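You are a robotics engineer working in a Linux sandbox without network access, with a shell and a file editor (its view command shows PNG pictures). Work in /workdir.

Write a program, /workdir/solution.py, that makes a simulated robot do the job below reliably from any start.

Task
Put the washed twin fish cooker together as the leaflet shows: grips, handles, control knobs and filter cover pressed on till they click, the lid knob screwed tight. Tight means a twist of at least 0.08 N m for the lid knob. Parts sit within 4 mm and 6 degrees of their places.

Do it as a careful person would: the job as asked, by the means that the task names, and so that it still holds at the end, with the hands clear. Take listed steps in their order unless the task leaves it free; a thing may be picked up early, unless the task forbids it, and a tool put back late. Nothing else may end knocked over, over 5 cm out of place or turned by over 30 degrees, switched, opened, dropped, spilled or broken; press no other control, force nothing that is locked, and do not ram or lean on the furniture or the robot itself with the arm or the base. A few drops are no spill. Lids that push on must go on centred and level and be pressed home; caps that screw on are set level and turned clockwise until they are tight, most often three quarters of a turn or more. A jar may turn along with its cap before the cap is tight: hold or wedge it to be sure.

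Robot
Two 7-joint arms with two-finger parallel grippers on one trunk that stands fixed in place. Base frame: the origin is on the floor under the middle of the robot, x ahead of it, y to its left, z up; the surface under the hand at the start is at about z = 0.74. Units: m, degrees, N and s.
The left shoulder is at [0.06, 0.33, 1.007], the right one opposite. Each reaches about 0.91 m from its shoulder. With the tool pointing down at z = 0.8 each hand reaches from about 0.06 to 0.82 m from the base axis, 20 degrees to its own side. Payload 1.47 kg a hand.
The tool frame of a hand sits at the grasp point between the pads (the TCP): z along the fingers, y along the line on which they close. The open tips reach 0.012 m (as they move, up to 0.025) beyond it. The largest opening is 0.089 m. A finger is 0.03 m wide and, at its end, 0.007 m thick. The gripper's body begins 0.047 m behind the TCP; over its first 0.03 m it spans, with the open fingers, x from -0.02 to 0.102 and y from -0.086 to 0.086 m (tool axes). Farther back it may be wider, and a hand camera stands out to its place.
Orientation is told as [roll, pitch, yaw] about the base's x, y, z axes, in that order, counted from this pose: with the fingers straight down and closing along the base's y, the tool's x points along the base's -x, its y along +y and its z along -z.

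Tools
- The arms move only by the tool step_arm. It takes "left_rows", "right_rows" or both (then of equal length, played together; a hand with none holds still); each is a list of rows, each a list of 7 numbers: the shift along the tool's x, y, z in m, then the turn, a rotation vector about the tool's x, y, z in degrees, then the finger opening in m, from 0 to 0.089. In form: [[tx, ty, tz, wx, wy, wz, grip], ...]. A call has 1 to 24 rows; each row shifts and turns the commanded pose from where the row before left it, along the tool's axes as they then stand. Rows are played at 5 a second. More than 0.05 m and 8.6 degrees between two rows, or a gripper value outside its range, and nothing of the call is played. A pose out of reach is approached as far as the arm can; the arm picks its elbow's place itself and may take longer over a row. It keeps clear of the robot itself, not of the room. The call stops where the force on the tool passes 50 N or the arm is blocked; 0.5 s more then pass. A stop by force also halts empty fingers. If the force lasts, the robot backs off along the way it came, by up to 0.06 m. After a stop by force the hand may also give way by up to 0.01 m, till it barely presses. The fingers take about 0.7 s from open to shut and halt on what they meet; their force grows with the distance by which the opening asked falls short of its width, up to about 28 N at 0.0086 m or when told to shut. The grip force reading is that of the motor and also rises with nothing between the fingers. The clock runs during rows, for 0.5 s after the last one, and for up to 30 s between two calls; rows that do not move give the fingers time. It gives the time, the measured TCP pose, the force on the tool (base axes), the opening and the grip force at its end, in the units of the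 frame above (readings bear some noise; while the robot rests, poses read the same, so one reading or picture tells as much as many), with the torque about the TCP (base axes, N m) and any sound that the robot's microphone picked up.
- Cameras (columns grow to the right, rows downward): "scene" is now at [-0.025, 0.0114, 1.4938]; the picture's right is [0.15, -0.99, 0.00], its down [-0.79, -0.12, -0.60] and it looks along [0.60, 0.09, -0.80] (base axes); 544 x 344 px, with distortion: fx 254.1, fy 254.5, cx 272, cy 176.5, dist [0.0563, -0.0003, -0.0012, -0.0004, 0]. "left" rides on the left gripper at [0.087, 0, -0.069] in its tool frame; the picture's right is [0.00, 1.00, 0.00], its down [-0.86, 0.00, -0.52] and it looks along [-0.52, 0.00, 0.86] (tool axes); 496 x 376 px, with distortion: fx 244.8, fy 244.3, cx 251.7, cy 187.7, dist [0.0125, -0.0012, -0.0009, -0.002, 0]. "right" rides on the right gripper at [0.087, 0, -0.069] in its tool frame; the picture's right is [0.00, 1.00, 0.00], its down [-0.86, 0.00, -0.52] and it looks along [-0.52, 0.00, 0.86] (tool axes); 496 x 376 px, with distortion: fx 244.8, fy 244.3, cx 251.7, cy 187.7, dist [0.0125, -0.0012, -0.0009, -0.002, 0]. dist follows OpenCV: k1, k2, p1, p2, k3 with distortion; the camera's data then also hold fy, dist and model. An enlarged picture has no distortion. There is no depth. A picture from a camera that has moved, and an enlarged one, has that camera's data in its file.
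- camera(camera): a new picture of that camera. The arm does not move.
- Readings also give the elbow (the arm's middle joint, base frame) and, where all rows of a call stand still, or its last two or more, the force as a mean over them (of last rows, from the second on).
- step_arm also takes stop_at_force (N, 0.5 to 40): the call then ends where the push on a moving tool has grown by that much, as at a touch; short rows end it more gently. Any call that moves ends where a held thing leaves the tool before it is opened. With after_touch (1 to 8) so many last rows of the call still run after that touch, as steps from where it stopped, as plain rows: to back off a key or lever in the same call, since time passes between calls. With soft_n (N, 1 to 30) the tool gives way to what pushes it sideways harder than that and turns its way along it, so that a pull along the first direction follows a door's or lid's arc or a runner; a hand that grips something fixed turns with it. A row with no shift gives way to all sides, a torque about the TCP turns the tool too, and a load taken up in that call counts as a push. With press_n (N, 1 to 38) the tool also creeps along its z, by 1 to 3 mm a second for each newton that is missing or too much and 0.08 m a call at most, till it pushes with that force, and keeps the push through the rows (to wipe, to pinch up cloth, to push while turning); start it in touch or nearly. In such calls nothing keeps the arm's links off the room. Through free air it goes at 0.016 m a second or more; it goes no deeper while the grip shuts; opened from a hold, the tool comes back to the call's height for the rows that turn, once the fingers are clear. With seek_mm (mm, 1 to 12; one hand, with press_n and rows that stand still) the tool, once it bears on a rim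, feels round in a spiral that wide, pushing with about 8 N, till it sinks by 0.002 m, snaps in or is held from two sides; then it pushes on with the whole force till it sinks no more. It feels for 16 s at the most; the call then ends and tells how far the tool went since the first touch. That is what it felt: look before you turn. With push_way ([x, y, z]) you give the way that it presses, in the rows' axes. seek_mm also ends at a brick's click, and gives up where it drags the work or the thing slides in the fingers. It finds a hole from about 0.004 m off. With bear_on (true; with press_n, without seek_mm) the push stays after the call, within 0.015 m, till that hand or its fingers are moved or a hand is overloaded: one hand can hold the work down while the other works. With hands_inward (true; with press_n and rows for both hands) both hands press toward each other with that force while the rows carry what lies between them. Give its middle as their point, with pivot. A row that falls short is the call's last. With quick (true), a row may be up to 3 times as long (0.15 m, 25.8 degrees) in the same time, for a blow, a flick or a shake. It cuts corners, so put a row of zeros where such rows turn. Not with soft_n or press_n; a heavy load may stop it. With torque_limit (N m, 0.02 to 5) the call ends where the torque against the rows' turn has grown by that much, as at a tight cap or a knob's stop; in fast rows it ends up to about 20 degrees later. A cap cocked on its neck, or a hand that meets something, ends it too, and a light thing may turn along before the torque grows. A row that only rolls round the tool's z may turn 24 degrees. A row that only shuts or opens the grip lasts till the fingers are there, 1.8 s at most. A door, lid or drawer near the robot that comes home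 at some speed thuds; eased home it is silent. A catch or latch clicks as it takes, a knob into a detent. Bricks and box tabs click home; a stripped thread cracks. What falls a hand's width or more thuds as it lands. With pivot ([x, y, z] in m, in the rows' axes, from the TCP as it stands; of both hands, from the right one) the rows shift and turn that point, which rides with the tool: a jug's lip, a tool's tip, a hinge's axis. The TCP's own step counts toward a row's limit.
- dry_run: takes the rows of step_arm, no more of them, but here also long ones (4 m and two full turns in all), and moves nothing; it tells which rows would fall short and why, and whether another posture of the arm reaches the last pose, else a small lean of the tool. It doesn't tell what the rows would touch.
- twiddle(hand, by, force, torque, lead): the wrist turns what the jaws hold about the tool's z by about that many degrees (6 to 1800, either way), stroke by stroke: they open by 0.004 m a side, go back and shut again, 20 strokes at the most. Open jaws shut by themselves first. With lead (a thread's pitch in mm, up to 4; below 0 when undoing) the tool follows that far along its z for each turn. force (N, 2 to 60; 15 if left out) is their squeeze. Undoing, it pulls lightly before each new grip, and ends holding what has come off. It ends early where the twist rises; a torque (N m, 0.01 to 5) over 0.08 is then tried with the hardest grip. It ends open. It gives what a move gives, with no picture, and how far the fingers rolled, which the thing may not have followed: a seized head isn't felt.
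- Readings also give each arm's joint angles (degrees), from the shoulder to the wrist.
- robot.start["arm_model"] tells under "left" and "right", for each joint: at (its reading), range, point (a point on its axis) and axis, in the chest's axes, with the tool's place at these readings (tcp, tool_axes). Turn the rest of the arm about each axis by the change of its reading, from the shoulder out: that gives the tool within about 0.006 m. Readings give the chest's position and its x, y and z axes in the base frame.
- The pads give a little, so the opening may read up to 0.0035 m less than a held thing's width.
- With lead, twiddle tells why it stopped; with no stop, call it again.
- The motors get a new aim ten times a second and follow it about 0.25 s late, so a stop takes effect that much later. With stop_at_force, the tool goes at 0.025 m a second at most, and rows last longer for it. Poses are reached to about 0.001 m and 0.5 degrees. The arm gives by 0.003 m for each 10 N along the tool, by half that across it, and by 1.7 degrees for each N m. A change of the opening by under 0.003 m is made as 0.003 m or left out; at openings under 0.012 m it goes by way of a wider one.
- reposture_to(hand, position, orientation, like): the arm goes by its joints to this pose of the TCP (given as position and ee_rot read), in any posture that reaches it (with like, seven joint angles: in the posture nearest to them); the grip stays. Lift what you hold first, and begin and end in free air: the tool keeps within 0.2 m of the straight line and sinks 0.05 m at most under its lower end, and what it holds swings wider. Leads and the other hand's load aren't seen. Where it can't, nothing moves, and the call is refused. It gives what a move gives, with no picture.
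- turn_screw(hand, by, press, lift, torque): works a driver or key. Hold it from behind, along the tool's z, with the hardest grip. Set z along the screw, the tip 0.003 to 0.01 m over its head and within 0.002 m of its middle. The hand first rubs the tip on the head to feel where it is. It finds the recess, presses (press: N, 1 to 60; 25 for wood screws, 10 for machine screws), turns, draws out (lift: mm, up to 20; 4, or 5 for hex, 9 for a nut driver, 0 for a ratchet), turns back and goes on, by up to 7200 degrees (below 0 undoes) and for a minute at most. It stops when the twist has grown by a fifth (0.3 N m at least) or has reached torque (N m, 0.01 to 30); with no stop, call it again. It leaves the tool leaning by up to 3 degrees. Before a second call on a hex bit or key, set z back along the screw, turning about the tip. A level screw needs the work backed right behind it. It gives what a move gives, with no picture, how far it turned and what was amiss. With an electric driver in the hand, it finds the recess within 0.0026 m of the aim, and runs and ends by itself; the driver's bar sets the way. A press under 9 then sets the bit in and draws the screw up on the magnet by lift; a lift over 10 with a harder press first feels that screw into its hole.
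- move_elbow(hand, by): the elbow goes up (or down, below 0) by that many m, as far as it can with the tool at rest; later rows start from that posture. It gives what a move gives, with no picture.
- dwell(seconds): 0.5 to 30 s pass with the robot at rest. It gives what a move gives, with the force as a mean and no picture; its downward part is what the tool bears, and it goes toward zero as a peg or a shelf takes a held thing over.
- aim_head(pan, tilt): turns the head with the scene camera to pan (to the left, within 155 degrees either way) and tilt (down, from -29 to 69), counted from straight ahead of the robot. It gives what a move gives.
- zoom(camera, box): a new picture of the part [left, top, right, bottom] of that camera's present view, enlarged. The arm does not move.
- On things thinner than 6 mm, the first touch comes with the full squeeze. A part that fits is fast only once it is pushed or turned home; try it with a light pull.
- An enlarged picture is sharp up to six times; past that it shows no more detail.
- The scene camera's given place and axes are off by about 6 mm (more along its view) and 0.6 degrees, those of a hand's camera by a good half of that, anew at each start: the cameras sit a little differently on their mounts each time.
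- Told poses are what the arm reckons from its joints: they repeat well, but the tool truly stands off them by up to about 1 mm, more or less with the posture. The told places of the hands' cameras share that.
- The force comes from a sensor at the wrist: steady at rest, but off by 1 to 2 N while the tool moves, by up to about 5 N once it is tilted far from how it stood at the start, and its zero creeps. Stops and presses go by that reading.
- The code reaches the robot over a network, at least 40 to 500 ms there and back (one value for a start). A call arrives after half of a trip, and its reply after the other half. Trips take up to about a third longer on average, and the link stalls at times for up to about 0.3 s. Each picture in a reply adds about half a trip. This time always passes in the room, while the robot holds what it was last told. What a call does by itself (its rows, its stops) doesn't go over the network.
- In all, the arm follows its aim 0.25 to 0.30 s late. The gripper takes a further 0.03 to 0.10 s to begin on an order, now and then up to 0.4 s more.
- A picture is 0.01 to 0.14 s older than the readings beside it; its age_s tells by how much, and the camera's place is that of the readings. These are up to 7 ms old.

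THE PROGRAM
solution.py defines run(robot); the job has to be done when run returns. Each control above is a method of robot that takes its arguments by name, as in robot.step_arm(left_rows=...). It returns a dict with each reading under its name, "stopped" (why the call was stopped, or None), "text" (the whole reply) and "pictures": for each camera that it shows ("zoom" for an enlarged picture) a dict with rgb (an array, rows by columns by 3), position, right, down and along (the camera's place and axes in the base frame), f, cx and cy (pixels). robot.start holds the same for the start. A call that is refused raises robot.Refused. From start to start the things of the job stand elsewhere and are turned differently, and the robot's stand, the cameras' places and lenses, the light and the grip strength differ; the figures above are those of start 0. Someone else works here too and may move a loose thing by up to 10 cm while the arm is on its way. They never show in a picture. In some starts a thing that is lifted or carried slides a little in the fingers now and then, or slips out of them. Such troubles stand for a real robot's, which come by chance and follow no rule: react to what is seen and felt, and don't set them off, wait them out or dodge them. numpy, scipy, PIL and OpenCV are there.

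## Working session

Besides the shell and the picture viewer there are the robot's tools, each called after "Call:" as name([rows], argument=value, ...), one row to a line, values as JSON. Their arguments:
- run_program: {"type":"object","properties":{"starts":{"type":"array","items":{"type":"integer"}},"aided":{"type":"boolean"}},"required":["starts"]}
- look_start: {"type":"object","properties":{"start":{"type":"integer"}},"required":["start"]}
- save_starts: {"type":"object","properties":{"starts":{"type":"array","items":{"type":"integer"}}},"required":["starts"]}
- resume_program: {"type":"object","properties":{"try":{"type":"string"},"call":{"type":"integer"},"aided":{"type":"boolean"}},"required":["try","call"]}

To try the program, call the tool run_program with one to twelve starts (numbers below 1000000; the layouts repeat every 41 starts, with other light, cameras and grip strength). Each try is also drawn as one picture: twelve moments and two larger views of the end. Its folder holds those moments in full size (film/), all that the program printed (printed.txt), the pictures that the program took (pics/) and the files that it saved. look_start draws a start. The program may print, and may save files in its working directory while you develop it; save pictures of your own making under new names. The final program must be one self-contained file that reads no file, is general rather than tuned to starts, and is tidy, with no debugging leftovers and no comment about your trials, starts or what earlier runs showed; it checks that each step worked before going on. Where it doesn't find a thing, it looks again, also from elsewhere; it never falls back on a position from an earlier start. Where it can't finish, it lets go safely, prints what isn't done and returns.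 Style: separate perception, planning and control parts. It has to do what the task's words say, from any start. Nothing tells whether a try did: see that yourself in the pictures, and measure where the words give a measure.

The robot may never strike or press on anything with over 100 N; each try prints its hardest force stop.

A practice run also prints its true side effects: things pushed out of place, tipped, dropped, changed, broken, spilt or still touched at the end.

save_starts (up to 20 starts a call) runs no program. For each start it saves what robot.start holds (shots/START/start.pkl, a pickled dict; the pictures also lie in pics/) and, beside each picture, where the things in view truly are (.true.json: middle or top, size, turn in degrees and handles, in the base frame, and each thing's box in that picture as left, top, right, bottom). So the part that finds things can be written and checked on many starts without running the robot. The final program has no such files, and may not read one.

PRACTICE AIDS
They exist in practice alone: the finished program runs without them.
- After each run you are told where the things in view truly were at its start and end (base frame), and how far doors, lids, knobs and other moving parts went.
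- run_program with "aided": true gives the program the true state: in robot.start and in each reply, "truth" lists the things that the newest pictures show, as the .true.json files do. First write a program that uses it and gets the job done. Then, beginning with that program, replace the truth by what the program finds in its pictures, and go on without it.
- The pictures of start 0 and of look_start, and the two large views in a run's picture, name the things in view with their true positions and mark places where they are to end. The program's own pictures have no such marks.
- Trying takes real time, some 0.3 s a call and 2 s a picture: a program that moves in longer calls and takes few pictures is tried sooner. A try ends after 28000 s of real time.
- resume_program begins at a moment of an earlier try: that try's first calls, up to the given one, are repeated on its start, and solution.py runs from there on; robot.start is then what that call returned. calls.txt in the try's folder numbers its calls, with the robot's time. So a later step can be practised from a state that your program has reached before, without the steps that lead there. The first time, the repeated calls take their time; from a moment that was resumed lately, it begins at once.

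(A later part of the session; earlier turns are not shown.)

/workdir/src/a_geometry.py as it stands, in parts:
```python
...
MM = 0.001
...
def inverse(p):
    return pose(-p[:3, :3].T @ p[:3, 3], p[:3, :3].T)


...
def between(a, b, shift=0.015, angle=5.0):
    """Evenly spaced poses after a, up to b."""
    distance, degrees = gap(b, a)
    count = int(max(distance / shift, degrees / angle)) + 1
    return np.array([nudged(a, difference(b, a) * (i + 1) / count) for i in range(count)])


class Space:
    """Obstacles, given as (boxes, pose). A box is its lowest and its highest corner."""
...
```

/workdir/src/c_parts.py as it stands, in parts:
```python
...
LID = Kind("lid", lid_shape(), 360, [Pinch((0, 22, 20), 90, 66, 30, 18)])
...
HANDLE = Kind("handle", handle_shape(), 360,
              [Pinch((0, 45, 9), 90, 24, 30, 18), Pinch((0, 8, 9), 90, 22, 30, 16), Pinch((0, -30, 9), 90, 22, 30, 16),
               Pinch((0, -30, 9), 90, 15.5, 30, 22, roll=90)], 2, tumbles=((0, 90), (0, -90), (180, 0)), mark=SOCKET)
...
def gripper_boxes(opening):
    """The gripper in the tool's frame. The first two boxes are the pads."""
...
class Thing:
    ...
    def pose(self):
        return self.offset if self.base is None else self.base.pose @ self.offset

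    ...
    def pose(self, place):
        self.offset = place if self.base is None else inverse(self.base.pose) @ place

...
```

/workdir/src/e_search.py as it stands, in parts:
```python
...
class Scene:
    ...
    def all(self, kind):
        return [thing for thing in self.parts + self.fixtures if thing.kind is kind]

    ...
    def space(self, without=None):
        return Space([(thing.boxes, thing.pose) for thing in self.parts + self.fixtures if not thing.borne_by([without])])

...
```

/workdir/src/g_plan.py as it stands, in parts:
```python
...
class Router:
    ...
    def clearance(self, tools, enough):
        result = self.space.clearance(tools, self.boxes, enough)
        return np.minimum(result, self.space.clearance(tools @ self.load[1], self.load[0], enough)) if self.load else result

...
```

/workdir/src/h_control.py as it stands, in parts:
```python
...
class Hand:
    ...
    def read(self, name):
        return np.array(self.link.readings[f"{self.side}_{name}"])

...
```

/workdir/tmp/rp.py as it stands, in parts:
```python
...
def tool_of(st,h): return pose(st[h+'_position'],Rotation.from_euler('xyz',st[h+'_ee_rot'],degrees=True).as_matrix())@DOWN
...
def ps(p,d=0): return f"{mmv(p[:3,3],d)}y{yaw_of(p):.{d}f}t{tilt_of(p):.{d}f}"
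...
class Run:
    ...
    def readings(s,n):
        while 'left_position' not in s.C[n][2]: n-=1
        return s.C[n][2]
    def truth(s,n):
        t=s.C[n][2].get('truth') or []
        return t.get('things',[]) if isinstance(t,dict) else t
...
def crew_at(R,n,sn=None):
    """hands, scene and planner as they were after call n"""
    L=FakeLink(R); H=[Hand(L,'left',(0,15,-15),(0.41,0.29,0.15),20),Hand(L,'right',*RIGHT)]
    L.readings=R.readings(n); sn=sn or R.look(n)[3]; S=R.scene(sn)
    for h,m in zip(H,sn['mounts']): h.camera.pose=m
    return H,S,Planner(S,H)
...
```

View /workdir/tmp/m.png

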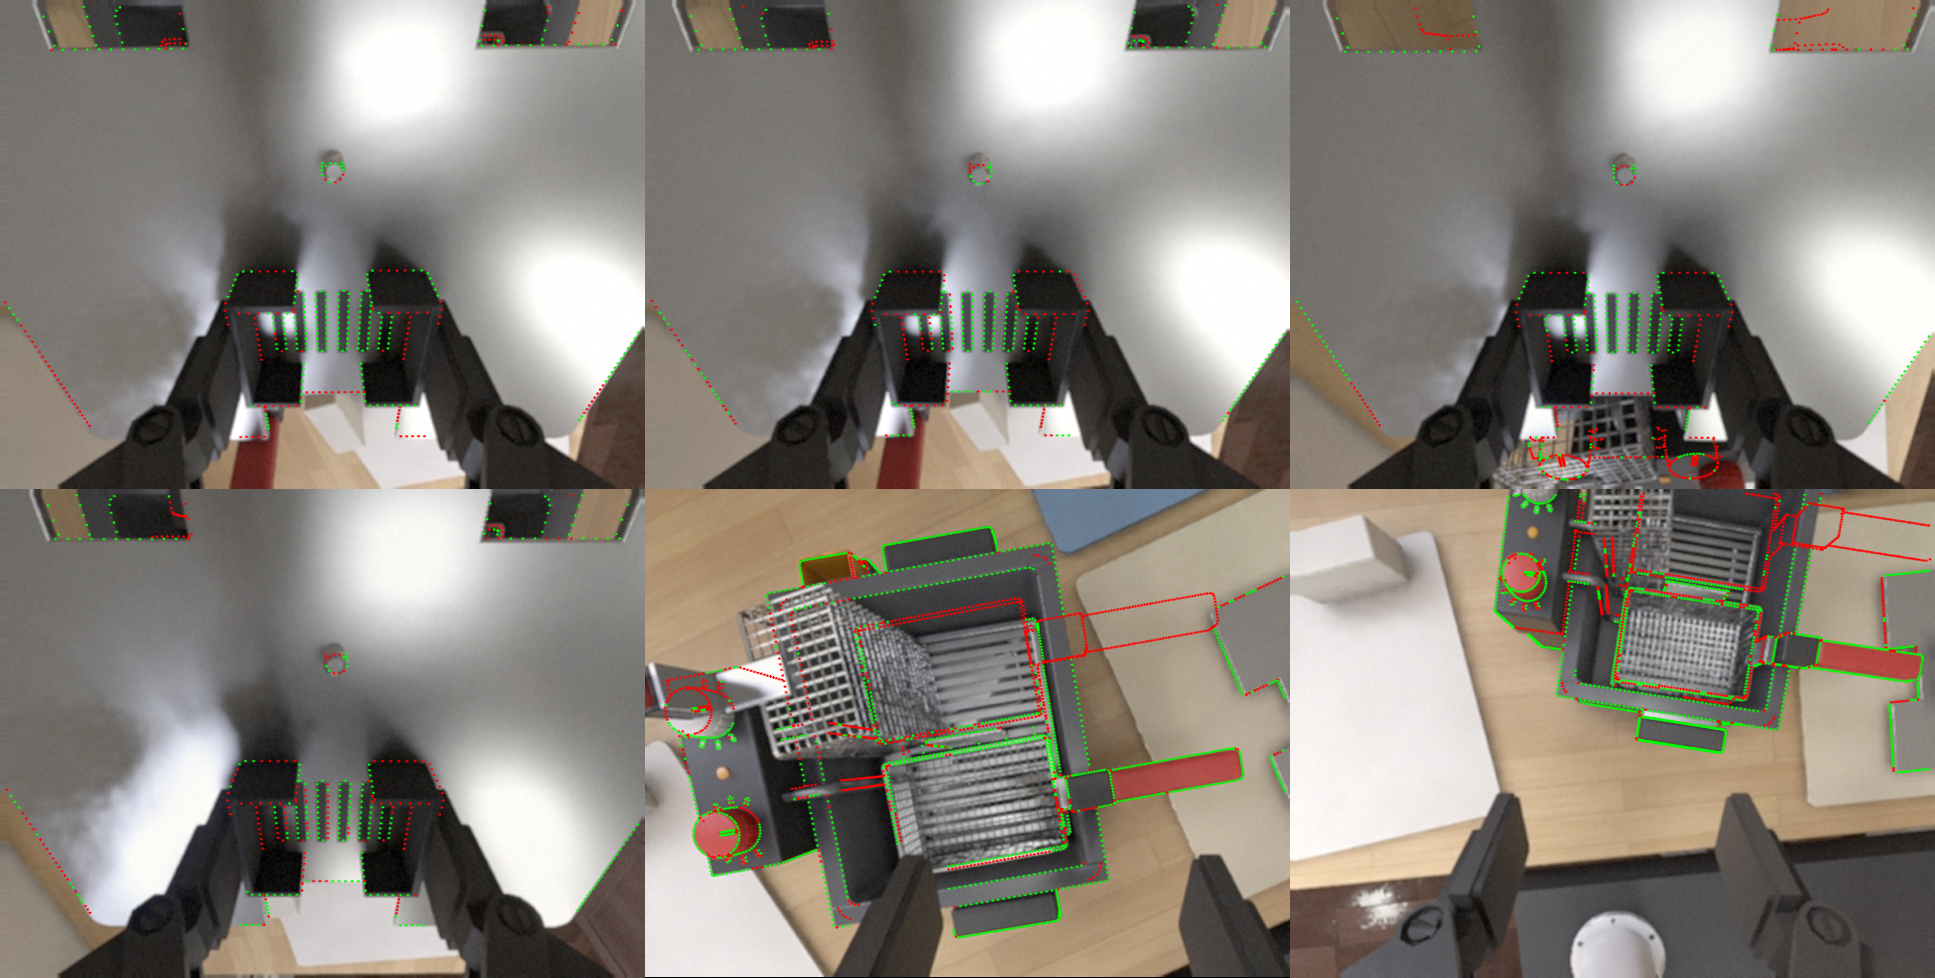

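```bash
cd /workdir && export OMP_NUM_THREADS=1 OPENBLAS_NUM_THREADS=1 && cat > tmp/a2.py <<'E'
exec(open('/workdir/tmp/rp.py').read())
R=Run('044_start209')
for n in range(544,586):
    k,kw,r=R.C[n]
    tr=[(t['centre'],t['tilt']) for t in R.truth(n) if t['name']=='basket handle']
    if k in('camera','zoom'): print(n,k,tr)
    else: print(n,k,len(kw.get('left_rows',[])),r['left_position'],r['left_ee_rot'],r['left_wrist_force'],r['left_gripper_width'],[l[:100] for l in r['text'].split('\n') if l.startswith(('stopped','hardest','heard'))],tr)
E
python tmp/a2.py; cat src/g_plan.py
```

```text
544 reposture_to 0 [0.3583, 0.2982, 1.0559] [0.1, 28.3, 174.3] [-0.1, -0.5, 0.5] 0.036 [] [([0.412, 0.095, 0.881], 0), ([0.515, 0.068, 0.881], 0)]
545 step_arm 2 [0.3358, 0.2996, 1.0558] [0.1, 27.7, 174.3] [0.0, -0.5, 0.3] 0.036 [] [([0.412, 0.095, 0.881], 0), ([0.515, 0.068, 0.881], 0)]
546 camera [([0.412, 0.095, 0.881], 0), ([0.515, 0.068, 0.881], 0)]
547 zoom [([0.412, 0.095, 0.881], 0), ([0.515, 0.068, 0.881], 0)]
548 step_arm 2 [0.3586, 0.2973, 1.055] [0.1, 27.6, 174.4] [-0.1, -0.7, 0.5] 0.036 [] [([0.412, 0.095, 0.881], 0), ([0.515, 0.068, 0.881], 0)]
549 reposture_to 0 [0.4403, 0.1773, 1.0197] [0.2, 27.9, 158.7] [0.1, -0.3, 0.6] 0.036 [] [([0.412, 0.095, 0.881], 0), ([0.515, 0.068, 0.881], 0)]
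550 step_arm 2 [0.4403, 0.1772, 0.9962] [-0.1, 28.1, 158.0] [-0.2, -0.6, 0.6] 0.036 [] [([0.412, 0.095, 0.881], 0), ([0.515, 0.068, 0.881], 0)]
551 zoom [([0.412, 0.095, 0.881], 0), ([0.515, 0.068, 0.881], 0)]
552 step_arm 2 [0.4403, 0.1773, 1.0203] [-0.1, 28.2, 158.0] [-0.2, -0.7, 0.5] 0.036 [] [([0.412, 0.095, 0.881], 0), ([0.515, 0.068, 0.881], 0)]
553 reposture_to 0 [0.469, 0.2812, 1.02] [0.1, 28.1, 173.2] [0.1, -0.7, 0.4] 0.036 [] [([0.412, 0.095, 0.881], 0), ([0.515, 0.068, 0.881], 0)]
554 step_arm 2 [0.4686, 0.2811, 0.9956] [0.0, 27.8, 173.7] [0.2, -0.7, 0.7] 0.036 [] [([0.412, 0.095, 0.881], 0), ([0.515, 0.068, 0.881], 0)]
555 zoom [([0.412, 0.095, 0.881], 0), ([0.515, 0.068, 0.881], 0)]
556 step_arm 1 [0.4689, 0.2799, 0.9957] [0.0, 27.9, 173.7] [0.1, -0.4, 0.4] 0.0881 [] [([0.412, 0.095, 0.881], 0), ([0.515, 0.068, 0.881], 0)]
557 step_arm 2 [0.4685, 0.2804, 1.02] [0.0, 27.9, 173.7] [0.1, -0.6, 0.1] 0.0881 [] [([0.412, 0.095, 0.881], 0), ([0.515, 0.068, 0.881], 0)]
558 reposture_to 0 [0.4862, -0.0441, 1.02] [0.0, -10.0, 90.0] [0.5, -0.3, 0.1] 0.0881 [] [([0.412, 0.095, 0.881], 0), ([0.515, 0.068, 0.881], 0)]
559 step_arm 8 [0.4861, -0.0434, 0.8254] [0.1, -9.7, 89.6] [0.2, -0.3, 0.0] 0.0881 [] [([0.412, 0.095, 0.881], 0), ([0.515, 0.068, 0.881], 0)]
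560 camera [([0.412, 0.095, 0.881], 0), ([0.515, 0.068, 0.881], 0)]
561 camera [([0.412, 0.095, 0.881], 0), ([0.515, 0.068, 0.881], 0)]
562 step_arm 8 [0.4856, -0.0361, 0.7818] [0.1, -9.8, 90.1] [-0.1, -0.4, 0.2] 0.0881 [] [([0.412, 0.095, 0.881], 0), ([0.515, 0.068, 0.881], 0)]
563 step_arm 1 [0.4856, -0.036, 0.782] [0.1, -9.8, 90.2] [0.2, 0.4, 0.1] 0.066 [] [([0.412, 0.095, 0.881], 0), ([0.515, 0.068, 0.881], 0)]
564 step_arm 3 [0.4862, -0.0356, 0.8221] [0.2, -10.1, 90.2] [0.5, -0.3, -3.3] 0.066 [] [([0.412, 0.095, 0.881], 0), ([0.515, 0.068, 0.881], 0)]
565 step_arm 11 [0.3991, -0.1305, 0.8223] [0.1, -9.7, 90.2] [0.5, -0.1, -3.4] 0.066 [] [([0.412, 0.095, 0.881], 0), ([0.515, 0.068, 0.881], 0)]
566 step_arm 6 [0.3994, -0.1301, 0.8023] [0.1, -9.7, 90.2] [0.0, -0.1, -3.3] 0.066 [] [([0.412, 0.095, 0.881], 0), ([0.515, 0.068, 0.881], 0)]
567 camera [([0.412, 0.095, 0.881], 0), ([0.515, 0.068, 0.881], 0)]
568 step_arm 2 [0.3997, -0.1301, 0.7939] [0.1, -9.7, 90.2] [0.2, -0.2, -3.1] 0.066 [] [([0.412, 0.095, 0.881], 0), ([0.515, 0.068, 0.881], 0)]
569 step_arm 14 [0.3999, -0.1302, 0.7822] [0.0, -9.8, 90.2] [0.6, -0.4, -3.1] 0.066 ['stopped in row 9 (left hand): the force on the tool changed by as much as was asked; the commanded p'] [([0.412, 0.095, 0.881], 0), ([0.515, 0.068, 0.881], 0)]
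570 step_arm 1 [0.4001, -0.1305, 0.7823] [0.1, -10.2, 90.1] [0.3, -0.2, -0.1] 0.0736 [] [([0.412, 0.095, 0.881], 0), ([0.515, 0.068, 0.881], 0)]
571 step_arm 3 [0.3992, -0.1388, 0.8263] [0.0, -10.1, 90.1] [0.3, -0.1, -0.2] 0.0736 [] [([0.412, 0.095, 0.881], 0), ([0.515, 0.068, 0.881], 0)]
572 step_arm 2 [0.4005, -0.1387, 0.8263] [0.0, -10.1, 90.2] [0.1, -0.2, -0.1] 0.0736 [] [([0.412, 0.095, 0.881], 0), ([0.515, 0.068, 0.881], 0)]
573 step_arm 3 [0.4005, -0.1272, 0.8258] [-0.1, -0.3, 90.2] [0.1, -0.3, 0.1] 0.0736 [] [([0.412, 0.095, 0.881], 0), ([0.515, 0.068, 0.881], 0)]
574 step_arm 1 [0.4005, -0.1272, 0.8258] [-0.1, -0.3, 90.2] [0.1, -0.3, 0.2] 0.0874 [] [([0.412, 0.095, 0.881], 0), ([0.515, 0.068, 0.881], 0)]
575 camera [([0.412, 0.095, 0.881], 0), ([0.515, 0.068, 0.881], 0)]
576 camera [([0.412, 0.095, 0.881], 0), ([0.515, 0.068, 0.881], 0)]
577 step_arm 2 [0.4006, -0.1271, 0.8247] [-0.2, 0.2, 90.2] [0.4, 0.2, 0.3] 0.0874 [] [([0.412, 0.095, 0.881], 0), ([0.515, 0.068, 0.881], 0)]
578 step_arm 8 [0.3996, -0.1284, 0.7795] [0.3, 0.3, 90.2] [0.3, 0.0, 0.1] 0.0874 [] [([0.412, 0.095, 0.881], 0), ([0.515, 0.068, 0.881], 0)]
579 step_arm 2 [0.4007, -0.1283, 0.7801] [-0.1, -0.3, 90.2] [0.1, 0.0, 0.3] 0.0874 [] [([0.412, 0.095, 0.881], 0), ([0.515, 0.068, 0.881], 0)]
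580 step_arm 2 [0.3993, -0.1271, 0.78] [-0.2, 0.2, 89.7] [0.3, 0.0, 0.2] 0.0874 [] [([0.412, 0.095, 0.881], 0), ([0.515, 0.068, 0.881], 0)]
581 step_arm 1 [0.4, -0.1269, 0.78] [0.1, 0.3, 89.8] [0.2, -0.3, 0.3] 0.066 [] [([0.412, 0.095, 0.881], 0), ([0.515, 0.068, 0.881], 0)]
582 step_arm 2 [0.3993, -0.1271, 0.8003] [0.2, 0.0, 89.9] [0.4, -0.2, -3.1] 0.066 [] [([0.412, 0.095, 0.881], 0), ([0.515, 0.068, 0.881], 0)]
583 step_arm 23 [0.5069, 0.2425, 0.9931] [-0.2, 0.2, 74.9] [0.2, -0.3, -3.2] 0.066 [] [([0.414, 0.094, 0.881], 0), ([0.577, 0.336, 0.978], 98)]
584 camera [([0.414, 0.094, 0.881], 0), ([0.577, 0.336, 0.978], 98)]
585 step_arm 2 [0.5066, 0.2423, 0.9952] [0.3, 0.5, 74.6] [0.3, -0.2, -3.3] 0.066 [] [([0.414, 0.094, 0.881], 0), ([0.577, 0.336, 0.978], 98)]


@dataclass
class Leg:
    """A stretch of a route: tool poses and postures, gone through by rows or in a swing of the joints."""
    tools: np.ndarray
    joints: np.ndarray
    swing: bool = False


class Router:
    """Finds routes for a hand with a given opening and load, which is (boxes, pose in the tool's frame)."""

    MARGIN, TIGHT, ELBOW_MARGIN, SKIM, HEADROOM = 0.014, 0.002, 0.012, 0.018, 0.03
    SWING_HEIGHT, CEILING = 1.02, 1.16
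    BENDS = np.vstack([(0, 0), circle(0.15, count=8), circle(0.32, count=8), circle(0.55, count=8)])

    def __init__(self, arm, space, opening, load=None):
        self.arm, self.space, self.boxes, self.load = arm, space, gripper_boxes(opening), load
        self.pivot = apply(load[1], corners(load[0])).mean((0, 1)) if load else np.zeros(3)

    def clearance(self, tools, enough):
        result = self.space.clearance(tools, self.boxes, enough)
        return np.minimum(result, self.space.clearance(tools @ self.load[1], self.load[0], enough)) if self.load else result

    def elbow_room(self, joints):
        return self.space.distance(self.arm.balls(joints)).min(1) - Arm.BALL

    def footing(self, joints):
        """The room that is left if the elbow strays: where the upper arm stands upright, rows may take it either way."""
        room = self.space.distance(self.arm.balls(joints)[:, :4]).min(1) - Arm.BALL
        return (room - 0.12 * ramp(np.abs(joints[..., 1]), 16, 8)).min()

    def _passable(self, joints, start):
        """Whether the arm keeps its limits and its distance, or at least gets no nearer to anything than it is."""
        room = min(self.ELBOW_MARGIN, self.elbow_room(start)[0] - 2 * MM)
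        return (self.arm.allows(joints) | ~self.arm.allows(start)).all() and self.elbow_room(joints).min() >= room

    def _glide(self, joints, tools, margin):
        if self.clearance(tools, max(margin, 0) + MM).min() < margin:
            return None
        postures = self.arm.track(joints, tools)
        arrives = gap(self.arm.tools(postures[-1])[0], tools[-1])[0] < 3 * MM
        safe = self._passable(postures, joints) and self.footing(postures) >= min(0, self.footing(joints) - 0.01)
        return Leg(tools, postures) if arrives and safe else None

    def _chain(self, joints, stretches):
        legs = []
        for tools, margin in stretches:
            leg = self._glide(legs[-1].joints[-1] if legs else joints, tools, margin)
            if leg is None:
                return None
            legs.append(leg)
        return legs

    def _margin_at(self, tool):
        return min(self.clearance(tool, self.MARGIN)[0] - 0.5 * MM, self.TIGHT)

    def reachable(self, tools, *ends):
        spare = min(0.012, *self.arm.solve(np.array(ends))[1]) - 1e-4
        return self.arm.within_reach(tools, self.pivot, spare)

    def straight(self, joints, start, goal):
        tools = np.array([*self.reachable(between(start, goal), start, goal)[:-1], goal])
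        return self._chain(joints, [(tools, min(self._margin_at(start), self._margin_at(goal)))])

    def _lift(self, start, goal, height, inset=0.0):
        """The tops over start and goal, and the stretches up from the one and down to the other.

        An inset moves the tops toward the robot's middle, away from the wall.
        """
        tops, ways = [], []
        for end in (start, goal):
            rise = max(height - end[2, 3], 0)
            knee = raised(end, min(rise, 0.07))
            tops.append(shifted(raised(end, rise), (0, -np.sign(end[1, 3]) * inset * (rise > 0.1), 0)))
            ways.append(np.array([end, *self.reachable([*between(end, knee), *between(knee, tops[-1])], start, goal)]))
        return tops, (ways[0][1:], self._margin_at(start)), (ways[1][::-1], self._margin_at(goal))

    def by_rows(self, joints, start, goal):
        """Up, across as low as it is safe, and down."""
        for height in np.arange(min(max(start[2, 3] + 0.02, goal[2, 3]), self.CEILING - MM), self.CEILING, 0.015):
            tops, up, down = self._lift(start, goal, height)
            across = self.reachable(self.arm.arc(*tops), start, goal)
            if self.clearance(across, self.MARGIN).min() >= self.MARGIN:
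                return self._chain(joints, [up, (across, self.TIGHT), down])
        return None

    def _courses(self, start, goal):
        """Bent ways across, first those that keep the load over the bare table and away from its edges."""
        tools = np.array([start, *self.arm.arc(start, goal, 40)])
        share = np.linspace(0, 1, len(tools))[:, None]
        shifts = np.array([3 * share * (1 - share) * ((1 - share) * a + share * b)
                           for a, b in itertools.product(self.BENDS, repeat=2)])
        points = (tools @ np.r_[self.pivot, 1])[:, :2] + shifts
        reach = np.linalg.norm(tools[:, :2, 3] + shifts - self.arm.shoulder[:2], axis=-1)
        below, about_it = (self.space.tops(points, margin + np.ptp(self.load[0]) / 3, self.SWING_HEIGHT) - MAT_TOP
                           for margin in (0.012, 0.085))
        risks = (1 + 8 * ramp(below, 0, 0.08) + 3 * ramp(about_it, 0.05, 0.15)
                 + 20 * (self.space.tops(points, -0.05, TABLE_TOP) < TABLE_TOP - 0.01)
                 + 20 * (ramp(reach, 0.68, 0.76) + ramp(reach, 0.26, 0.19)))
        costs = ((risks[:, 1:] + risks[:, :-1]) * np.linalg.norm(np.diff(points, axis=1), axis=-1)).sum(1)
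        for best in np.argsort(costs)[[0, 1, 3, 7, 15, 31]]:
            yield np.array([shifted(tool, (*shift, 0)) for tool, shift in zip(tools, shifts[best])])

    def _lowered(self, tools):
        """The poses as low as one can pass through them in turn, over their first and last one.

        A long load may sag in the fingers, so it gets headroom over tall things.
        """
        heights, lowest = np.arange(TABLE_TOP, self.CEILING, 0.005), []
        for tool in tools:
            column = np.array([raised(tool, height - tool[2, 3]) for height in heights])
            lowest.append(np.where(self.clearance(column, self.SKIM) < self.SKIM, self.CEILING, heights).min())
            hang = tool[2, 3] - apply(tool @ self.load[1], corners(self.load[0]))[..., 2].min()
            lowest[-1] += self.HEADROOM * (np.ptp(self.load[0]) > 0.1) * ramp(lowest[-1] - hang - TABLE_TOP, 0.04, 0.11)
        lowest[0], lowest[-1] = max(lowest[0], tools[0, 2, 3] + 0.01), max(lowest[-1], tools[-1, 2, 3] + 0.02)
        along = np.r_[0, np.cumsum(np.linalg.norm(np.diff(tools[:, :2, 3], axis=0), axis=1))]
        heights = (lowest - 1.5 * np.maximum(np.abs(along - along[:, None]) - 0.015, 0)).max(1)
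        return np.array([raised(tool, height - tool[2, 3]) for tool, height in zip(tools, heights)])

    def skimming(self, joints, start, goal):
        """A route on which the load would take least harm from a fall, or None."""
        for course in self._courses(start, goal) if np.linalg.norm((start - goal)[:2, 3]) > 0.06 else ():
            across = self._lowered(course)
            up, down = self._lift(start, goal, across[0, 2, 3])[1], self._lift(start, goal, across[-1, 2, 3])[2]
            legs = self._chain(joints, [up, (self.reachable(across, start, goal), self.MARGIN / 2), down])
            if legs:
                return legs
        return None

    def _swing(self, start, goal):
        joints = np.linspace(start, goal, int(np.abs(goal - start).max() / 4) + 2)
        tools = self.arm.tools(joints)
        gaps = self.clearance(tools, 2 * self.MARGIN)
        least = max(min(gaps[0], gaps[-1]) - 3 * MM, min(self.TIGHT, gaps[0] - MM))
        clear = gaps.min() >= least and self._passable(joints, start)
        return Leg(tools, joints, True) if clear else None

    def by_swing(self, joints, start, goal):
        """Up, over by the joints, which sets the posture anew, and down."""
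        for rise, inset in ((0, 0), (0, 0.12), (0.07, 0)):
            _, up, down = self._lift(start, goal, self.SWING_HEIGHT + rise, inset)
            first = self._chain(joints, [up])
            if first is None:
                continue
            risen = first[0].joints[-1]
            for swivel in self.arm.swivels:
                posture = self.arm.solve(down[0][0], swivel)[0][0]
                last = self.arm.allows(posture) and self.footing(posture) >= 0 and self._chain(posture, [down])
                if not last:
                    continue
                vias = [np.r_[via[:6], (risen[6] + posture[6]) / 2] for via in self.arm.vias]
                for stops in [[risen, posture]] + [[risen, via, posture] for via in vias]:
                    swings = [self._swing(a, b) for a, b in itertools.pairwise(stops)]
                    if all(swings):
                        swings[-1].tools[-1] = down[0][0]
                        return first + swings + last
        return None

    def route(self, joints, start, goal):
        """The legs from start to goal, or None. The last leg comes down from above the goal."""
        distance, angle = gap(start, goal)
        sideways = np.linalg.norm((start - goal)[:2, 3])
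        ways = [self.by_rows, self.by_swing] if self.load or distance < 0.1 else [self.by_swing, self.by_rows]
        if angle < 45 and sideways < 0.01 + 0.8 * abs(start[2, 3] - goal[2, 3]) and sideways < 0.08:
            ways.insert(0, self.straight)
        return next(filter(None, (way(joints, start, goal) for way in ways)), None)

    def detour(self, joints, start, goal):
        """A route that begins with a step out of a tight place, and if need be with a swing from there, or None."""
        ways = [-start[:3, 2], UP, *(np.r_[way, rise] for rise in (0.4, 0) for way in circle(1, count=8))]
< truncated lines 215-381 >
... = [hand.arm.solve(tools[usable] @ pose((0, 0, -back)))[0] for back in (0, self.HOVER)]
            room = np.min([around.distance(hand.arm.balls(joints)).min(1) for joints in postures], 0) - Arm.BALL
            costs[usable] += np.where(room > Router.ELBOW_MARGIN, ramp(room, 0.04, 0), np.inf)
        return costs, openings

    def picks(self, hand, thing, grasps):
        """The grasps that can take the thing where it lies, as (cost, grasp, opening), the best first."""
        costs, openings = self.rate(hand, thing, thing.pose, grasps)
        costs = costs + [grasp.cost + thing.failures(grasp) for grasp in grasps]
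        return [(costs[i], grasps[i], openings[i]) for i in np.argsort(costs) if np.isfinite(costs[i])]

    def seatings(self, thing, step, seat):
        """The ways in which the assembling hand can set the thing on its seat, as (cost, grasp, place)."""
        grasps = [grasp for grasp in grasps_of(thing.kind) if not grasp.askew
                  and not grasp.pinch.offset(thing.kind.pinches[0]).any()
                  and (step.joint != SCREWS or grasp.hold[2, 2] < -0.999)]
        holds = [grasp.seated for grasp in grasps]
        hand, result = self.hands[0], []
        for yaw in np.arange(0, 360, max(thing.kind.period, 60)):
            place = raised(seat, step.drop * MM) @ flat(0, 0, 0, yaw)
            costs = self.rate(hand, thing, place, grasps, step.hover, holds)[0]
            if thing.kind is POT:
                costs += self.rate(hand, thing, raised(place, step.hover), grasps, 0.07)[0] / 4
            result += [(cost, grasp, place) for cost, grasp in zip(costs, grasps) if np.isfinite(cost)]
        return sorted(result, key=lambda way: way[0] + way[1].cost)

    def regrip(self, things):
        """The best way for the assembling hand to grip one of the mounted things, as (thing, hold, opening), or None."""
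        ways = []
        for thing in things:
            grasps = [grasp for grasp in grasps_of(thing.kind) if not grasp.askew]
            costs, openings = self.rate(self.hands[0], thing, thing.pose, grasps, holds=[grasp.seated for grasp in grasps])
            costs += [grasp.cost for grasp in grasps]
            best = costs.argmin()
            ways.append((costs[best], thing, grasps[best].seated, min(openings[best], grasps[best].width + 0.012)))
        cost, *way = min(ways, key=lambda way: way[0])
        return way if np.isfinite(cost) else None

    def can_carry(self, hand, thing, grasp, place):
        """Whether there are routes to the thing and, with it, on to the place."""
        space, start = Space(self.bodies(hand, thing)), thing.pose @ grasp.hold
        router = Router(hand.arm, space, grasp.width, (thing.boxes, inverse(grasp.hold)))
        joints, goal = hand.joints, place @ grasp.hold
        if thing.base is not hand:
            hover = start @ pose((0, 0, -self.HOVER))
            legs = Router(hand.arm, Space(self.bodies(hand)), min(grasp.width + 0.022, WIDEST)).route(
                hand.arm.solve(hand.home)[0][0], hand.home, hover)
            if not legs:
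                return False
            joints = hand.arm.track(legs[-1].joints[-1], between(hover, start))[-1]
        return bool(router.route(joints, start, goal) or router.skimming(joints, start, goal))

    def direct(self, thing, step, seatings, choosy):
        """A transfer by the assembling hand from where the thing lies to its seat. A choosy one shuns awkward grasps."""
        hand, limit = self.hands[0], 1.5 * seatings[0][0] + seatings[0][1].cost + (3 if choosy else np.inf)
        picks = {grasp: (cost, opening) for cost, grasp, opening in self.picks(hand, thing, list({way[1]: 0 for way in seatings}))}
        ways = [(picks[grasp][0] + 1.5 * cost, grasp, place) for cost, grasp, place in seatings if grasp in picks]
        for cost, grasp, place in sorted(ways, key=lambda way: way[0])[:12]:
            if cost < limit and self.can_carry(hand, thing, grasp, raised(place, step.hover)):
                return Transfer(hand, grasp, picks[grasp][1], place, final=True)
        return None

    def spots(self, hand, thing, rest):
        """Free places on the table within the reach of this hand and the assembling one, the best first."""
        reaches = [self.hands[0].arm.shoulder[:2], hand.arm.shoulder[:2]]
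        grid = [point for point in itertools.product(np.arange(0.2, 0.8, 0.025), np.arange(-0.4, 0.9, 0.025))
                if all(0.24 < np.linalg.norm(point - shoulder) < 0.75 for shoulder in reaches)]
        places = np.array([flat(x, y, MAT_TOP, yaw) for x, y in grid for yaw in range(0, 360, 30)])
        points = apply(rest, corners(thing.boxes).reshape(-1, 3))
        column = np.array([[points.min(0), points.max(0) + 0.1 * UP]])
        room = self.standing_things(hand, thing).clearance(places, column, 0.05)
        feet = corners(column)[0, ::2] @ places[:, :3, :3].transpose(0, 2, 1) + places[:, None, :3, 3]
        free = (room > 0.012) & self.scene.on_table(0.5 * (feet + feet.mean(1, keepdims=True)), 0.025).all(1)
        places, room, feet = places[free], room[free], feet[free]
        if not len(places):
            return places
        depths = self.scene.mat_depths(np.linspace(feet, feet[:, (1, 3, 0, 2)], 6))
        even = (depths.min((0, 2)) > 0.01) | (depths.max((0, 2)) < -0.01)
        places[:, 2, 3] = np.where(depths.max((0, 2)) > 0, MAT_TOP, TABLE_TOP)
        places = places @ rest
        costs = (3 * np.linalg.norm(places[:, :2, 3] - thing.middle[:2], axis=1) + 2 * ramp(room, 0.05, 0.01)
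                 + ~even * 0.15 / np.ptp(column[..., :2]) - 0.08 * (places[:, :3, :3] * thing.pose[:3, :3]).sum((1, 2))
                 + sum(~self.scene.on_table(feet, margin).all(1) for margin in (-0.015, 0.015, 0.05))
                 + sum(3 * ramp(np.linalg.norm(places[:, :2, 3] - shoulder, axis=1), 0.58, 0.75) for shoulder in reaches))
        return places[np.argsort(costs)]

    def staging(self, hand, thing, picks, rest, onward, leads_on=lambda: True):
        """A transfer that lays the thing down in the given rest where the assembling hand has an onward grasp."""
        picks = [pick for pick in picks if (rest @ pick[1].hold)[2, 2] < -0.3][:80]
        grasps, tried = [pick[1] for pick in picks], []
        for place in self.spots(hand, thing, rest)[:800] if picks else ():
            if len(tried) > 30 or any(alike(place, other, 0.03, 20) for other in tried):
                continue
            costs = self.rate(hand, thing, place, grasps)[0] + [pick[0] for pick in picks]
            if not np.isfinite(costs.min()) or self.rate(self.hands[0], thing, place, onward)[0].min() > 2.5:
                continue
            _, grasp, opening = picks[costs.argmin()]
            if self.can_carry(hand, thing, grasp, raised(place, 0.02)):
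                with thing.supposed_at(place):
                    if leads_on():
                        return Transfer(hand, grasp, opening, place)
            tried.append(place)
        return None

    def standing(self, hand, thing, picks, step, seatings):
        """A transfer that stands the thing upright where the assembling hand can take it to its seat."""
        onward = [grasp for grasp in {way[1]: 0 for way in seatings}
                  if apply(grasp.hold, corners(gripper_boxes(grasp.width)))[..., 2].min() > 1.2 * MM]
        return self.staging(hand, thing, picks, np.eye(4), onward[:30], lambda: self.direct(thing, step, seatings, True))

    def shifting(self, hand, thing, picks):
        """A transfer that lays a leaning or toppled thing down as it is, where it can be taken from its top."""
        rest = pose(-UP * (corners(thing.boxes) @ thing.pose[2, :3]).min(), thing.pose[:3, :3])
        onward = [grasp for grasp in grasps_of(thing.kind) if grasp.hold[2, 2] < -0.75 and (rest @ grasp.hold)[2, 2] < -0.7]
        return self.staging(hand, thing, picks, rest, onward) if onward and tilt_of(rest) > 5 else None

    def passing(self, giver, thing, picks):
        """A transfer that holds an overturned thing out to the other hand, which takes it from its top."""
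        taker = self.other(giver)
        across = unit(taker.arm.shoulder - giver.arm.shoulder)
        meeting = (giver.arm.shoulder + taker.arm.shoulder) / 2 + (0.42, 0, 0.07)
        pairs = [(cost + take.cost, grasp, opening, take) for cost, grasp, opening in picks[:200]
                 for take in takes_beside(thing.kind, grasp)[:3]]
        for _, grasp, opening, take in sorted(pairs, key=lambda pair: pair[0])[:40]:
            line = unit(grasp.hold[:3, 2] - take.hold[:3, 2])
            for spin in range(0, 360, 30):
                place = pose(meeting, turn(across, spin) @ Rotation.align_vectors([across], [line])[0].as_matrix())
                if all(self.can_pose(hand, thing, place @ hold @ pose((0, 0, -back)))
                       for hand, hold in ((giver, grasp.hold), (taker, take.hold)) for back in (0, 0.1)):
                    if self.can_carry(giver, thing, grasp, place):
                        return Transfer(giver, grasp, opening, place, taken_by=take)
        return None

    def can_pose(self, hand, thing, tool):
        joints, slack = hand.arm.solve(tool)
        router = Router(hand.arm, Space(self.bodies(hand, thing)), WIDEST)
        return (slack[0] > 0.02 and hand.arm.allows(joints)[0] and abs(joints[0, 6]) < 130
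                and router.clearance(tool, 0.03)[0] > 0.025 and router.elbow_room(joints)[0] > 0.025)

    def slides(self, thing):
        """How the thing can slide on what it lies on, as (heading, length, place), first to where it is open all round."""
        around, standing, result = self.scene.space(thing), self.standing_things(self.hands[0], thing), []
        floor = max(around.tops(thing.middle[None], 0, thing.bottom + 4 * MM)[0].clip(None, thing.bottom + 8 * MM), TABLE_TOP)
        level, lengths = thing.grounded(thing.kind.at_rest(thing.pose), floor), np.arange(0, 0.15, 0.01)
        for yaw in heading(level[:, np.abs(level[2, :3]).argmin()]) + np.arange(0, 360, 15):
            places = np.array([shifted(level, length * turn(UP, yaw)[:, 0]) for length in lengths])
            points = np.array([apply(place, corners(thing.hull)[0]) for place in places])
            depths = self.scene.mat_depths(points)
            room = np.minimum(standing.clearance(pose(4 * MM * UP) @ places, thing.boxes, 2 * MM),
                              np.where(floor < MAT_TOP - MM, -depths.max(1), 1))
            borne = around.tops(points, 0, floor + 0.01).min(1) > floor - 0.01
            free = np.cumprod((room > np.maximum.accumulate(room) - 1.5 * MM) & borne)
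            for i in np.flatnonzero(free * self.scene.on_table(points, 0.02).all(1))[3::2]:
                column = np.array([[points[i].min(0), points[i].max(0) + 0.1 * UP]])
                cost = (3 * ramp(standing.clearance(np.eye(4), column, 0.1)[0], 0.1, 0) + 5 * lengths[i]
                        + (depths[i].min() < 5 * MM) * ramp(depths[i].max(), -0.025, 0))
                result.append((cost, yaw, lengths[i], places[i]))
        return [slide for _, *slide in sorted(result, key=lambda slide: slide[0])]

    def pushing(self, hand, thing, yaw, length, floor):
        """A way for a hand to push the thing that far along a heading, on a floor at that height, or None."""
        way, boxes, itself = turn(UP, yaw)[:, 0], gripper_boxes(0), Space([(thing.boxes, thing.pose)])
        lying = Space([(thing.boxes, thing.grounded(thing.kind.at_rest(thing.pose), floor))])
        router = Router(hand.arm, Space(self.bodies(hand, thing)), 0)
        leans = [turn((*axis, 0), lean) for lean in (0, 20, 40) for axis in circle(1, count=8 if lean else 1)]
        for lean, rise, spin in itertools.product(leans, (3 * MM, 0.011), (90, 270, 0, 180)):
            tool = pose(rotation=turn(UP, yaw) @ lean @ turn(UP, spin)) @ DOWN
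            tips = apply(tool, corners(boxes[:2]).reshape(-1, 3))
            tool = shifted(tool, (*thing.middle[:2], floor + rise) - tips[tips[:, 2] < tips[:, 2].min() + MM].mean(0))
            line = np.array([shifted(tool, -back * way) for back in np.arange(0, np.ptp(thing.boxes) + 0.03, 2 * MM)])
            gaps = itself.clearance(line, boxes, 6 * MM)
            if max(gaps.min(), lying.clearance(line, boxes, MM).min()) > -3 * MM or gaps[-1] < 3 * MM:
                continue
            start = line[np.flatnonzero(gaps < 3 * MM)[-1] + 1]
            end = shifted(start, (length + 4 * MM) * way)
            way_in = between(raised(start, self.HOVER), start)
            path = np.array([raised(start, self.HOVER), *way_in, *between(start, end, 0.01), raised(end, self.HOVER)])
            joints, slacks = hand.arm.solve(path)
            if (min(router.clearance(path, 3 * MM).min(), itself.clearance(way_in, boxes, 3 * MM).min()) > 2 * MM
                    and hand.arm.allows(joints).all() and slacks.min() > 0.01 and np.abs(joints[:, 6]).max() < 150
                    and router.elbow_room(joints).min() > Router.ELBOW_MARGIN
                    and router.route(hand.arm.solve(hand.home)[0][0], hand.home, path[0])):
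                return Nudge(hand, start, end)
        return None

    def nudging(self, thing):
        """A push that takes the thing to where a hand can grip it, or None."""
        barred = []
        for yaw, length, place in self.slides(thing):
            with thing.supposed_at(place):
                if barred.count(yaw) > 2 or not any(self.picks(hand, thing, grasps_of(thing.kind)) for hand in self.hands):
                    continue
            for hand in self.hands:
                if plan := self.pushing(hand, thing, yaw, length, thing.lowest(place)):
                    return plan
            barred.append(yaw)
        return None

    def transfer(self, thing, step, seat, choosy):
        """The next transfer that brings the thing to its seat, or nearer to it. If there is none, a nudge."""
        seatings = self.seatings(thing, step, seat)
        if not seatings:
            raise Setback(f"the seat of the {thing.kind.name} is out of reach")
        choosy = choosy and not thing.kind.stand
        plan = None if choosy and tilt_of(thing.pose) > 5 else self.direct(thing, step, seatings, choosy)
        if plan:
            return plan
        options = [(hand, picks) for hand in self.hands if (picks := self.picks(hand, thing, grasps_of(thing.kind)))]
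        options.sort(key=lambda option: option[1][0][0])
        for hand, picks in options:
            plan = plan or self.standing(hand, thing, picks, step, seatings)
        plan = plan or self.direct(thing, step, seatings, False)
        for way, (hand, picks) in itertools.product((self.shifting, self.passing), options):
            plan = plan or way(hand, thing, picks)
        plan = plan or self.nudging(thing)
        if plan is None:
            raise Setback(f"no hand can take the {thing.kind.name} where it lies")
        return plan
```

```bash
cd /workdir && export OMP_NUM_THREADS=1 OPENBLAS_NUM_THREADS=1 && cat > tmp/a3.py <<'E'
exec(open('/workdir/tmp/rp.py').read())
R=Run('044_start209')
H,S,P=crew_at(R,582); hand=H[0]; lid=S.all(LID)[0]
T=hand.pose; off=inverse(tool_of(R.readings(581),'left'))@lid.pose
print(ps(lid.pose),ps(off))
hs=S.all(HANDLE)
for r in R.C[583][1]['left_rows']:
    T0=T; T=T@pose(r[:3],Rotation.from_rotvec(np.radians(r[3:6])).as_matrix())
    B=between(T0,T,0.002)
    print(ps(T),[round(Space([(h.boxes,h.pose)]).clearance(B@off,lid.boxes,0.05).min()/MM) for h in hs],round(S.space(lid).clearance(B@off,lid.boxes,0.05).min()/MM),round(S.space(lid).clearance(B,gripper_boxes(.066),0.05).min()/MM))
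E
python tmp/a3.py; sed -n 210,385p src/g_plan.py
```

```text
(400 -150 748)y0t0 (23 -0 32)y-90t180
(401 -123 805)y-90t180 [50, 50] 22 34
(403 -113 818)y-90t180 [50, 50] 26 38
(406 -98 837)y-91t180 [50, 50] 40 50
(409 -84 857)y-91t180 [44, 38] 38 50
(411 -71 877)y-91t180 [32, 17] 17 50
(414 -58 897)y-91t180 [18, -3] -3 50
(417 -44 918)y-91t180 [4, -9] -9 48
(420 -31 938)y-91t180 [6, 6] 6 37
(422 -18 958)y-92t180 [24, 19] 19 35
(426 3 969)y-92t180 [39, 39] 39 50
(431 27 970)y-93t180 [49, 48] 48 50
(436 51 970)y-93t180 [48, 48] 48 50
(441 75 970)y-94t180 [48, 48] 48 50
(445 99 970)y-95t180 [48, 48] 48 50
(450 123 970)y-96t180 [48, 48] 48 50
(459 143 970)y-100t180 [48, 48] 48 50
(472 163 970)y-103t180 [48, 48] 48 50
(483 185 970)y-104t180 [48, 48] 48 50
(493 208 970)y-104t180 [48, 48] 45 50
(499 222 986)y-105t180 [50, 50] 40 50
(504 235 994)y-105t180 [50, 50] 45 50
(507 242 995)y-105t180 [50, 50] 50 50
(507 242 995)y-105t180 [50, 50] 50 50
            for pitch, flip in itertools.product(pitches, (0, 180)):
                sine, cosine = np.sin(np.radians(pitch)), np.cos(np.radians(pitch))
                aside, ahead = xs * cosine - zs * sine, -xs * sine - zs * cosine
                tool = frame @ pose(rotation=turn((0, 1, 0), pitch) @ turn((1, 0, 0), roll) @ turn(UP, flip)) @ DOWN
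                askew = bool(pitch if pinch.slant else roll)
                for bite in [(7 - 15 * abs(sine)) / cosine] if pinch.slant else np.arange(-12, max(ahead.max() + 2, 7), 2):
                    covered = ((np.abs(aside) < 15) & (ahead < bite)).mean()
                    if covered > max(0.25, 4 / pinch.height):
                        cost = 3 * (1 - covered) + 1.5 * askew + 0.02 * np.hypot(*pinch.offset(kind.pinches[0])[:2])
                        found.append(Grasp(tool @ pose((0, 0, bite * MM - tip_reach(width))), width, cost, pinch, askew))
            gaps = itself.clearance([grasp.hold for grasp in found], gripper_boxes(width + 4 * MM), 2 * MM)
            result += [grasp for grasp, room in zip(found, gaps) if room > 1.2 * MM or pinch.slant]
    return result


def takes_beside(kind, grasp):
    """The grasps from the top that leave room for a given one and can stand the thing on the table, the best first."""
    giving, result = Space([(gripper_boxes(grasp.width + play), grasp.hold) for play in (0, 0.012)]), []
    takes = [take for take in grasps_of(kind) if take.hold[2, 2] < -0.999 and take.width < 0.076
             and take.hold[2, 3] - tip_reach(take.width) > 1.5 * MM]
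    for width in {take.width for take in takes}:
        group = [take for take in takes if take.width == width]
        gaps = [giving.clearance([take.hold for take in group], gripper_boxes(width + play), 4 * MM) for play in (0, 0.012)]
        result += itertools.compress(group, np.min(gaps, 0) > 2.5 * MM)
    return sorted(result, key=lambda take: take.cost)


def about_flange(grasp, angle):
    """A turn about the edge of the flange that a slanted pinch holds, which lowers the far side."""
    frame = flat(*np.array(grasp.pinch.centre) * MM, grasp.pinch.yaw)
    return about(apply(frame, np.array([0, 15.7, 16.6]) * MM), turn(frame[:3, 0], angle))


def rolled_holds(grasp):
    """The holds that the tool passes through as it rolls a slanted pinch upright."""
    return np.array([about_flange(grasp, angle) @ grasp.hold for angle in np.linspace(0, abs(grasp.pinch.slant), 6)])


@dataclass
class Transfer:
    """A plan to take a thing with a hand and to set it down in a place, or to pass it to the other hand."""
    hand: object
    grasp: Grasp
    opening: float
    place: np.ndarray
    final: bool = False
    taken_by: Grasp = None


@dataclass
class Nudge:
    """A plan to push a thing into the open with the shut fingertips, which go straight from a start to an end."""
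    hand: object
    start: np.ndarray
    end: np.ndarray


class Planner:
    """Chooses hands, grasps and places from what is known of the scene."""

    HOVER = 0.045
    BERTH = np.array([[-0.015], [0.015]])
    TRUNK = np.array([[(-0.2, -0.3, 0), (0.01, 0.3, 0.98)], [(-0.3, -0.06, 0.98), (-0.17, 0.06, 1.45)],
                      [(-0.2, -0.08, 1.45), (0, 0.08, 1.6)]])
    SHOULDER = np.array([[(-x, -y, low), (x, y, 0.07)]
                         for x, y, low in ((0.06, 0.06, -0.4), (0.115, 0.045, -0.1), (0.088, 0.088, -0.1), (0.045, 0.115, -0.1))])

    def __init__(self, scene, hands):
        self.scene, self.hands = scene, hands

    def other(self, hand):
        return self.hands[self.hands[0] is hand]

    def berth(self, hand, thing):
        """What to add to a thing's boxes: the helping hand keeps well off the cooker."""
        return self.BERTH * (hand is not self.hands[0] and thing.stack[0].kind is HOUSING)

    def bodies(self, hand, without=None, parked=True):
        """What is in a hand's way, with the other arm parked or as it is."""
        result = [(thing.boxes + self.berth(hand, thing), thing.pose)
                  for thing in self.scene.parts + self.scene.fixtures if not thing.borne_by([without])]
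        result += [(self.SHOULDER, pose(each.arm.shoulder)) for each in self.hands]
        other = self.other(hand)
        joints = other.arm.solve(other.home)[0] if parked else other.joints
        return result + [(self.TRUNK, np.eye(4)), *other.arm.bodies(joints, other.width)]

    def standing_things(self, hand, without):
        """What rises over the mats."""
        return Space([(thing.boxes + self.berth(hand, thing) / 2, thing.pose) for thing in self.scene.parts + self.scene.fixtures
                      if not thing.borne_by([without]) and thing.corners[:, 2].max() > MAT_TOP + 4 * MM])

    def router(self, hand):
        load = hand.load and (hand.load.boxes, hand.load.offset)
        return Router(hand.arm, Space(self.bodies(hand, hand.load, False)), hand.width, load)

    def rate(self, hand, thing, place, grasps, rise=0.01, holds=None):
        """What each grasp costs with the thing in a place (inf if it won't do), and the best opening for it."""
        tools = place @ np.reshape([grasp.hold for grasp in grasps] if holds is None else holds, (-1, 4, 4))
        costs, openings = np.full(len(grasps), np.inf), np.zeros(len(grasps))
        tilts = np.degrees(np.arccos(np.clip(-tools[:, 2, 2], -1, 1)))
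        usable = np.flatnonzero(tilts < 76)
        if not len(usable):
            return costs, openings
        lifted = tools[usable].copy()
        lifted[:, 2, 3] += rise
        joints, slacks = hand.arm.solve(lifted)
        costs[usable] = np.where(hand.arm.allows(joints) & (slacks > 3 * MM), (tilts[usable] / 30) ** 2
                                 + ramp(slacks, 0.02, 0) + 1.5 * ramp(np.abs(joints[:, 6]), 120, 167), np.inf)
        bodies = self.bodies(hand, thing)
        around, with_thing = Space(bodies), Space(bodies + [(thing.boxes, place)])
        widths = np.array([grasp.width for grasp in grasps])
        for width in set(widths):
            group = np.flatnonzero(np.isfinite(costs) & (widths == width))
            if len(group):
                shut = around.clearance(tools[group], gripper_boxes(width), 3 * MM)
                costs[group] += np.where(shut > 1.2 * MM, ramp(shut, 3 * MM, 0) * 2, np.inf)
            group = group[np.isfinite(costs[group])]
            if len(group):
                choices = np.unique(np.minimum(width + np.array([5, 8, 13, 22]) * MM, WIDEST))
                way_in = tools[group, None] @ np.array([pose((0, 0, -back)) for back in (0, 0.02, *[self.HOVER] * 3)])
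                way_in[..., 2, 3] += (0, 0, 0, 0.035, 0.08)
                gaps = np.array([with_thing.clearance(way_in, gripper_boxes(opening), 6 * MM).reshape(-1, 5).min(1)
                                 for opening in choices])
                best = (np.minimum(gaps, 3 * MM) + 0.3 * gaps + 0.01 * choices[:, None]).argmax(0)
                room, openings[group] = gaps[best, np.arange(len(group))], choices[best]
                costs[group] += np.where(room > 1.2 * MM, ramp(room, 3 * MM, 0) * 2
                                         + ramp(openings[group] - width, 13 * MM, 3 * MM), np.inf)
        usable = np.flatnonzero(np.isfinite(costs))
        if len(usable):
            postures = [hand.arm.solve(tools[usable] @ pose((0, 0, -back)))[0] for back in (0, self.HOVER)]
            room = np.min([around.distance(hand.arm.balls(joints)).min(1) for joints in postures], 0) - Arm.BALL
            costs[usable] += np.where(room > Router.ELBOW_MARGIN, ramp(room, 0.04, 0), np.inf)
        return costs, openings

    def picks(self, hand, thing, grasps):
        """The grasps that can take the thing where it lies, as (cost, grasp, opening), the best first."""
        costs, openings = self.rate(hand, thing, thing.pose, grasps)
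        costs = costs + [grasp.cost + thing.failures(grasp) for grasp in grasps]
        return [(costs[i], grasps[i], openings[i]) for i in np.argsort(costs) if np.isfinite(costs[i])]

    def seatings(self, thing, step, seat):
        """The ways in which the assembling hand can set the thing on its seat, as (cost, grasp, place)."""
        grasps = [grasp for grasp in grasps_of(thing.kind) if not grasp.askew
                  and not grasp.pinch.offset(thing.kind.pinches[0]).any()
                  and (step.joint != SCREWS or grasp.hold[2, 2] < -0.999)]
        holds = [grasp.seated for grasp in grasps]
        hand, result = self.hands[0], []
        for yaw in np.arange(0, 360, max(thing.kind.period, 60)):
            place = raised(seat, step.drop * MM) @ flat(0, 0, 0, yaw)
            costs = self.rate(hand, thing, place, grasps, step.hover, holds)[0]
            if thing.kind is POT:
                costs += self.rate(hand, thing, raised(place, step.hover), grasps, 0.07)[0] / 4
            result += [(cost, grasp, place) for cost, grasp in zip(costs, grasps) if np.isfinite(cost)]
        return sorted(result, key=lambda way: way[0] + way[1].cost)

    def regrip(self, things):
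        """The best way for the assembling hand to grip one of the mounted things, as (thing, hold, opening), or None."""
        ways = []
        for thing in things:
            grasps = [grasp for grasp in grasps_of(thing.kind) if not grasp.askew]
            costs, openings = self.rate(self.hands[0], thing, thing.pose, grasps, holds=[grasp.seated for grasp in grasps])
            costs += [grasp.cost for grasp in grasps]
            best = costs.argmin()
            ways.append((costs[best], thing, grasps[best].seated, min(openings[best], grasps[best].width + 0.012)))
        cost, *way = min(ways, key=lambda way: way[0])
        return way if np.isfinite(cost) else None

    def can_carry(self, hand, thing, grasp, place):
        """Whether there are routes to the thing and, with it, on to the place."""
        space, start = Space(self.bodies(hand, thing)), thing.pose @ grasp.hold
        router = Router(hand.arm, space, grasp.width, (thing.boxes, inverse(grasp.hold)))
        joints, goal = hand.joints, place @ grasp.hold
        if thing.base is not hand:
            hover = start @ pose((0, 0, -self.HOVER))
            legs = Router(hand.arm, Space(self.bodies(hand)), min(grasp.width + 0.022, WIDEST)).route(
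                hand.arm.solve(hand.home)[0][0], hand.home, hover)
```

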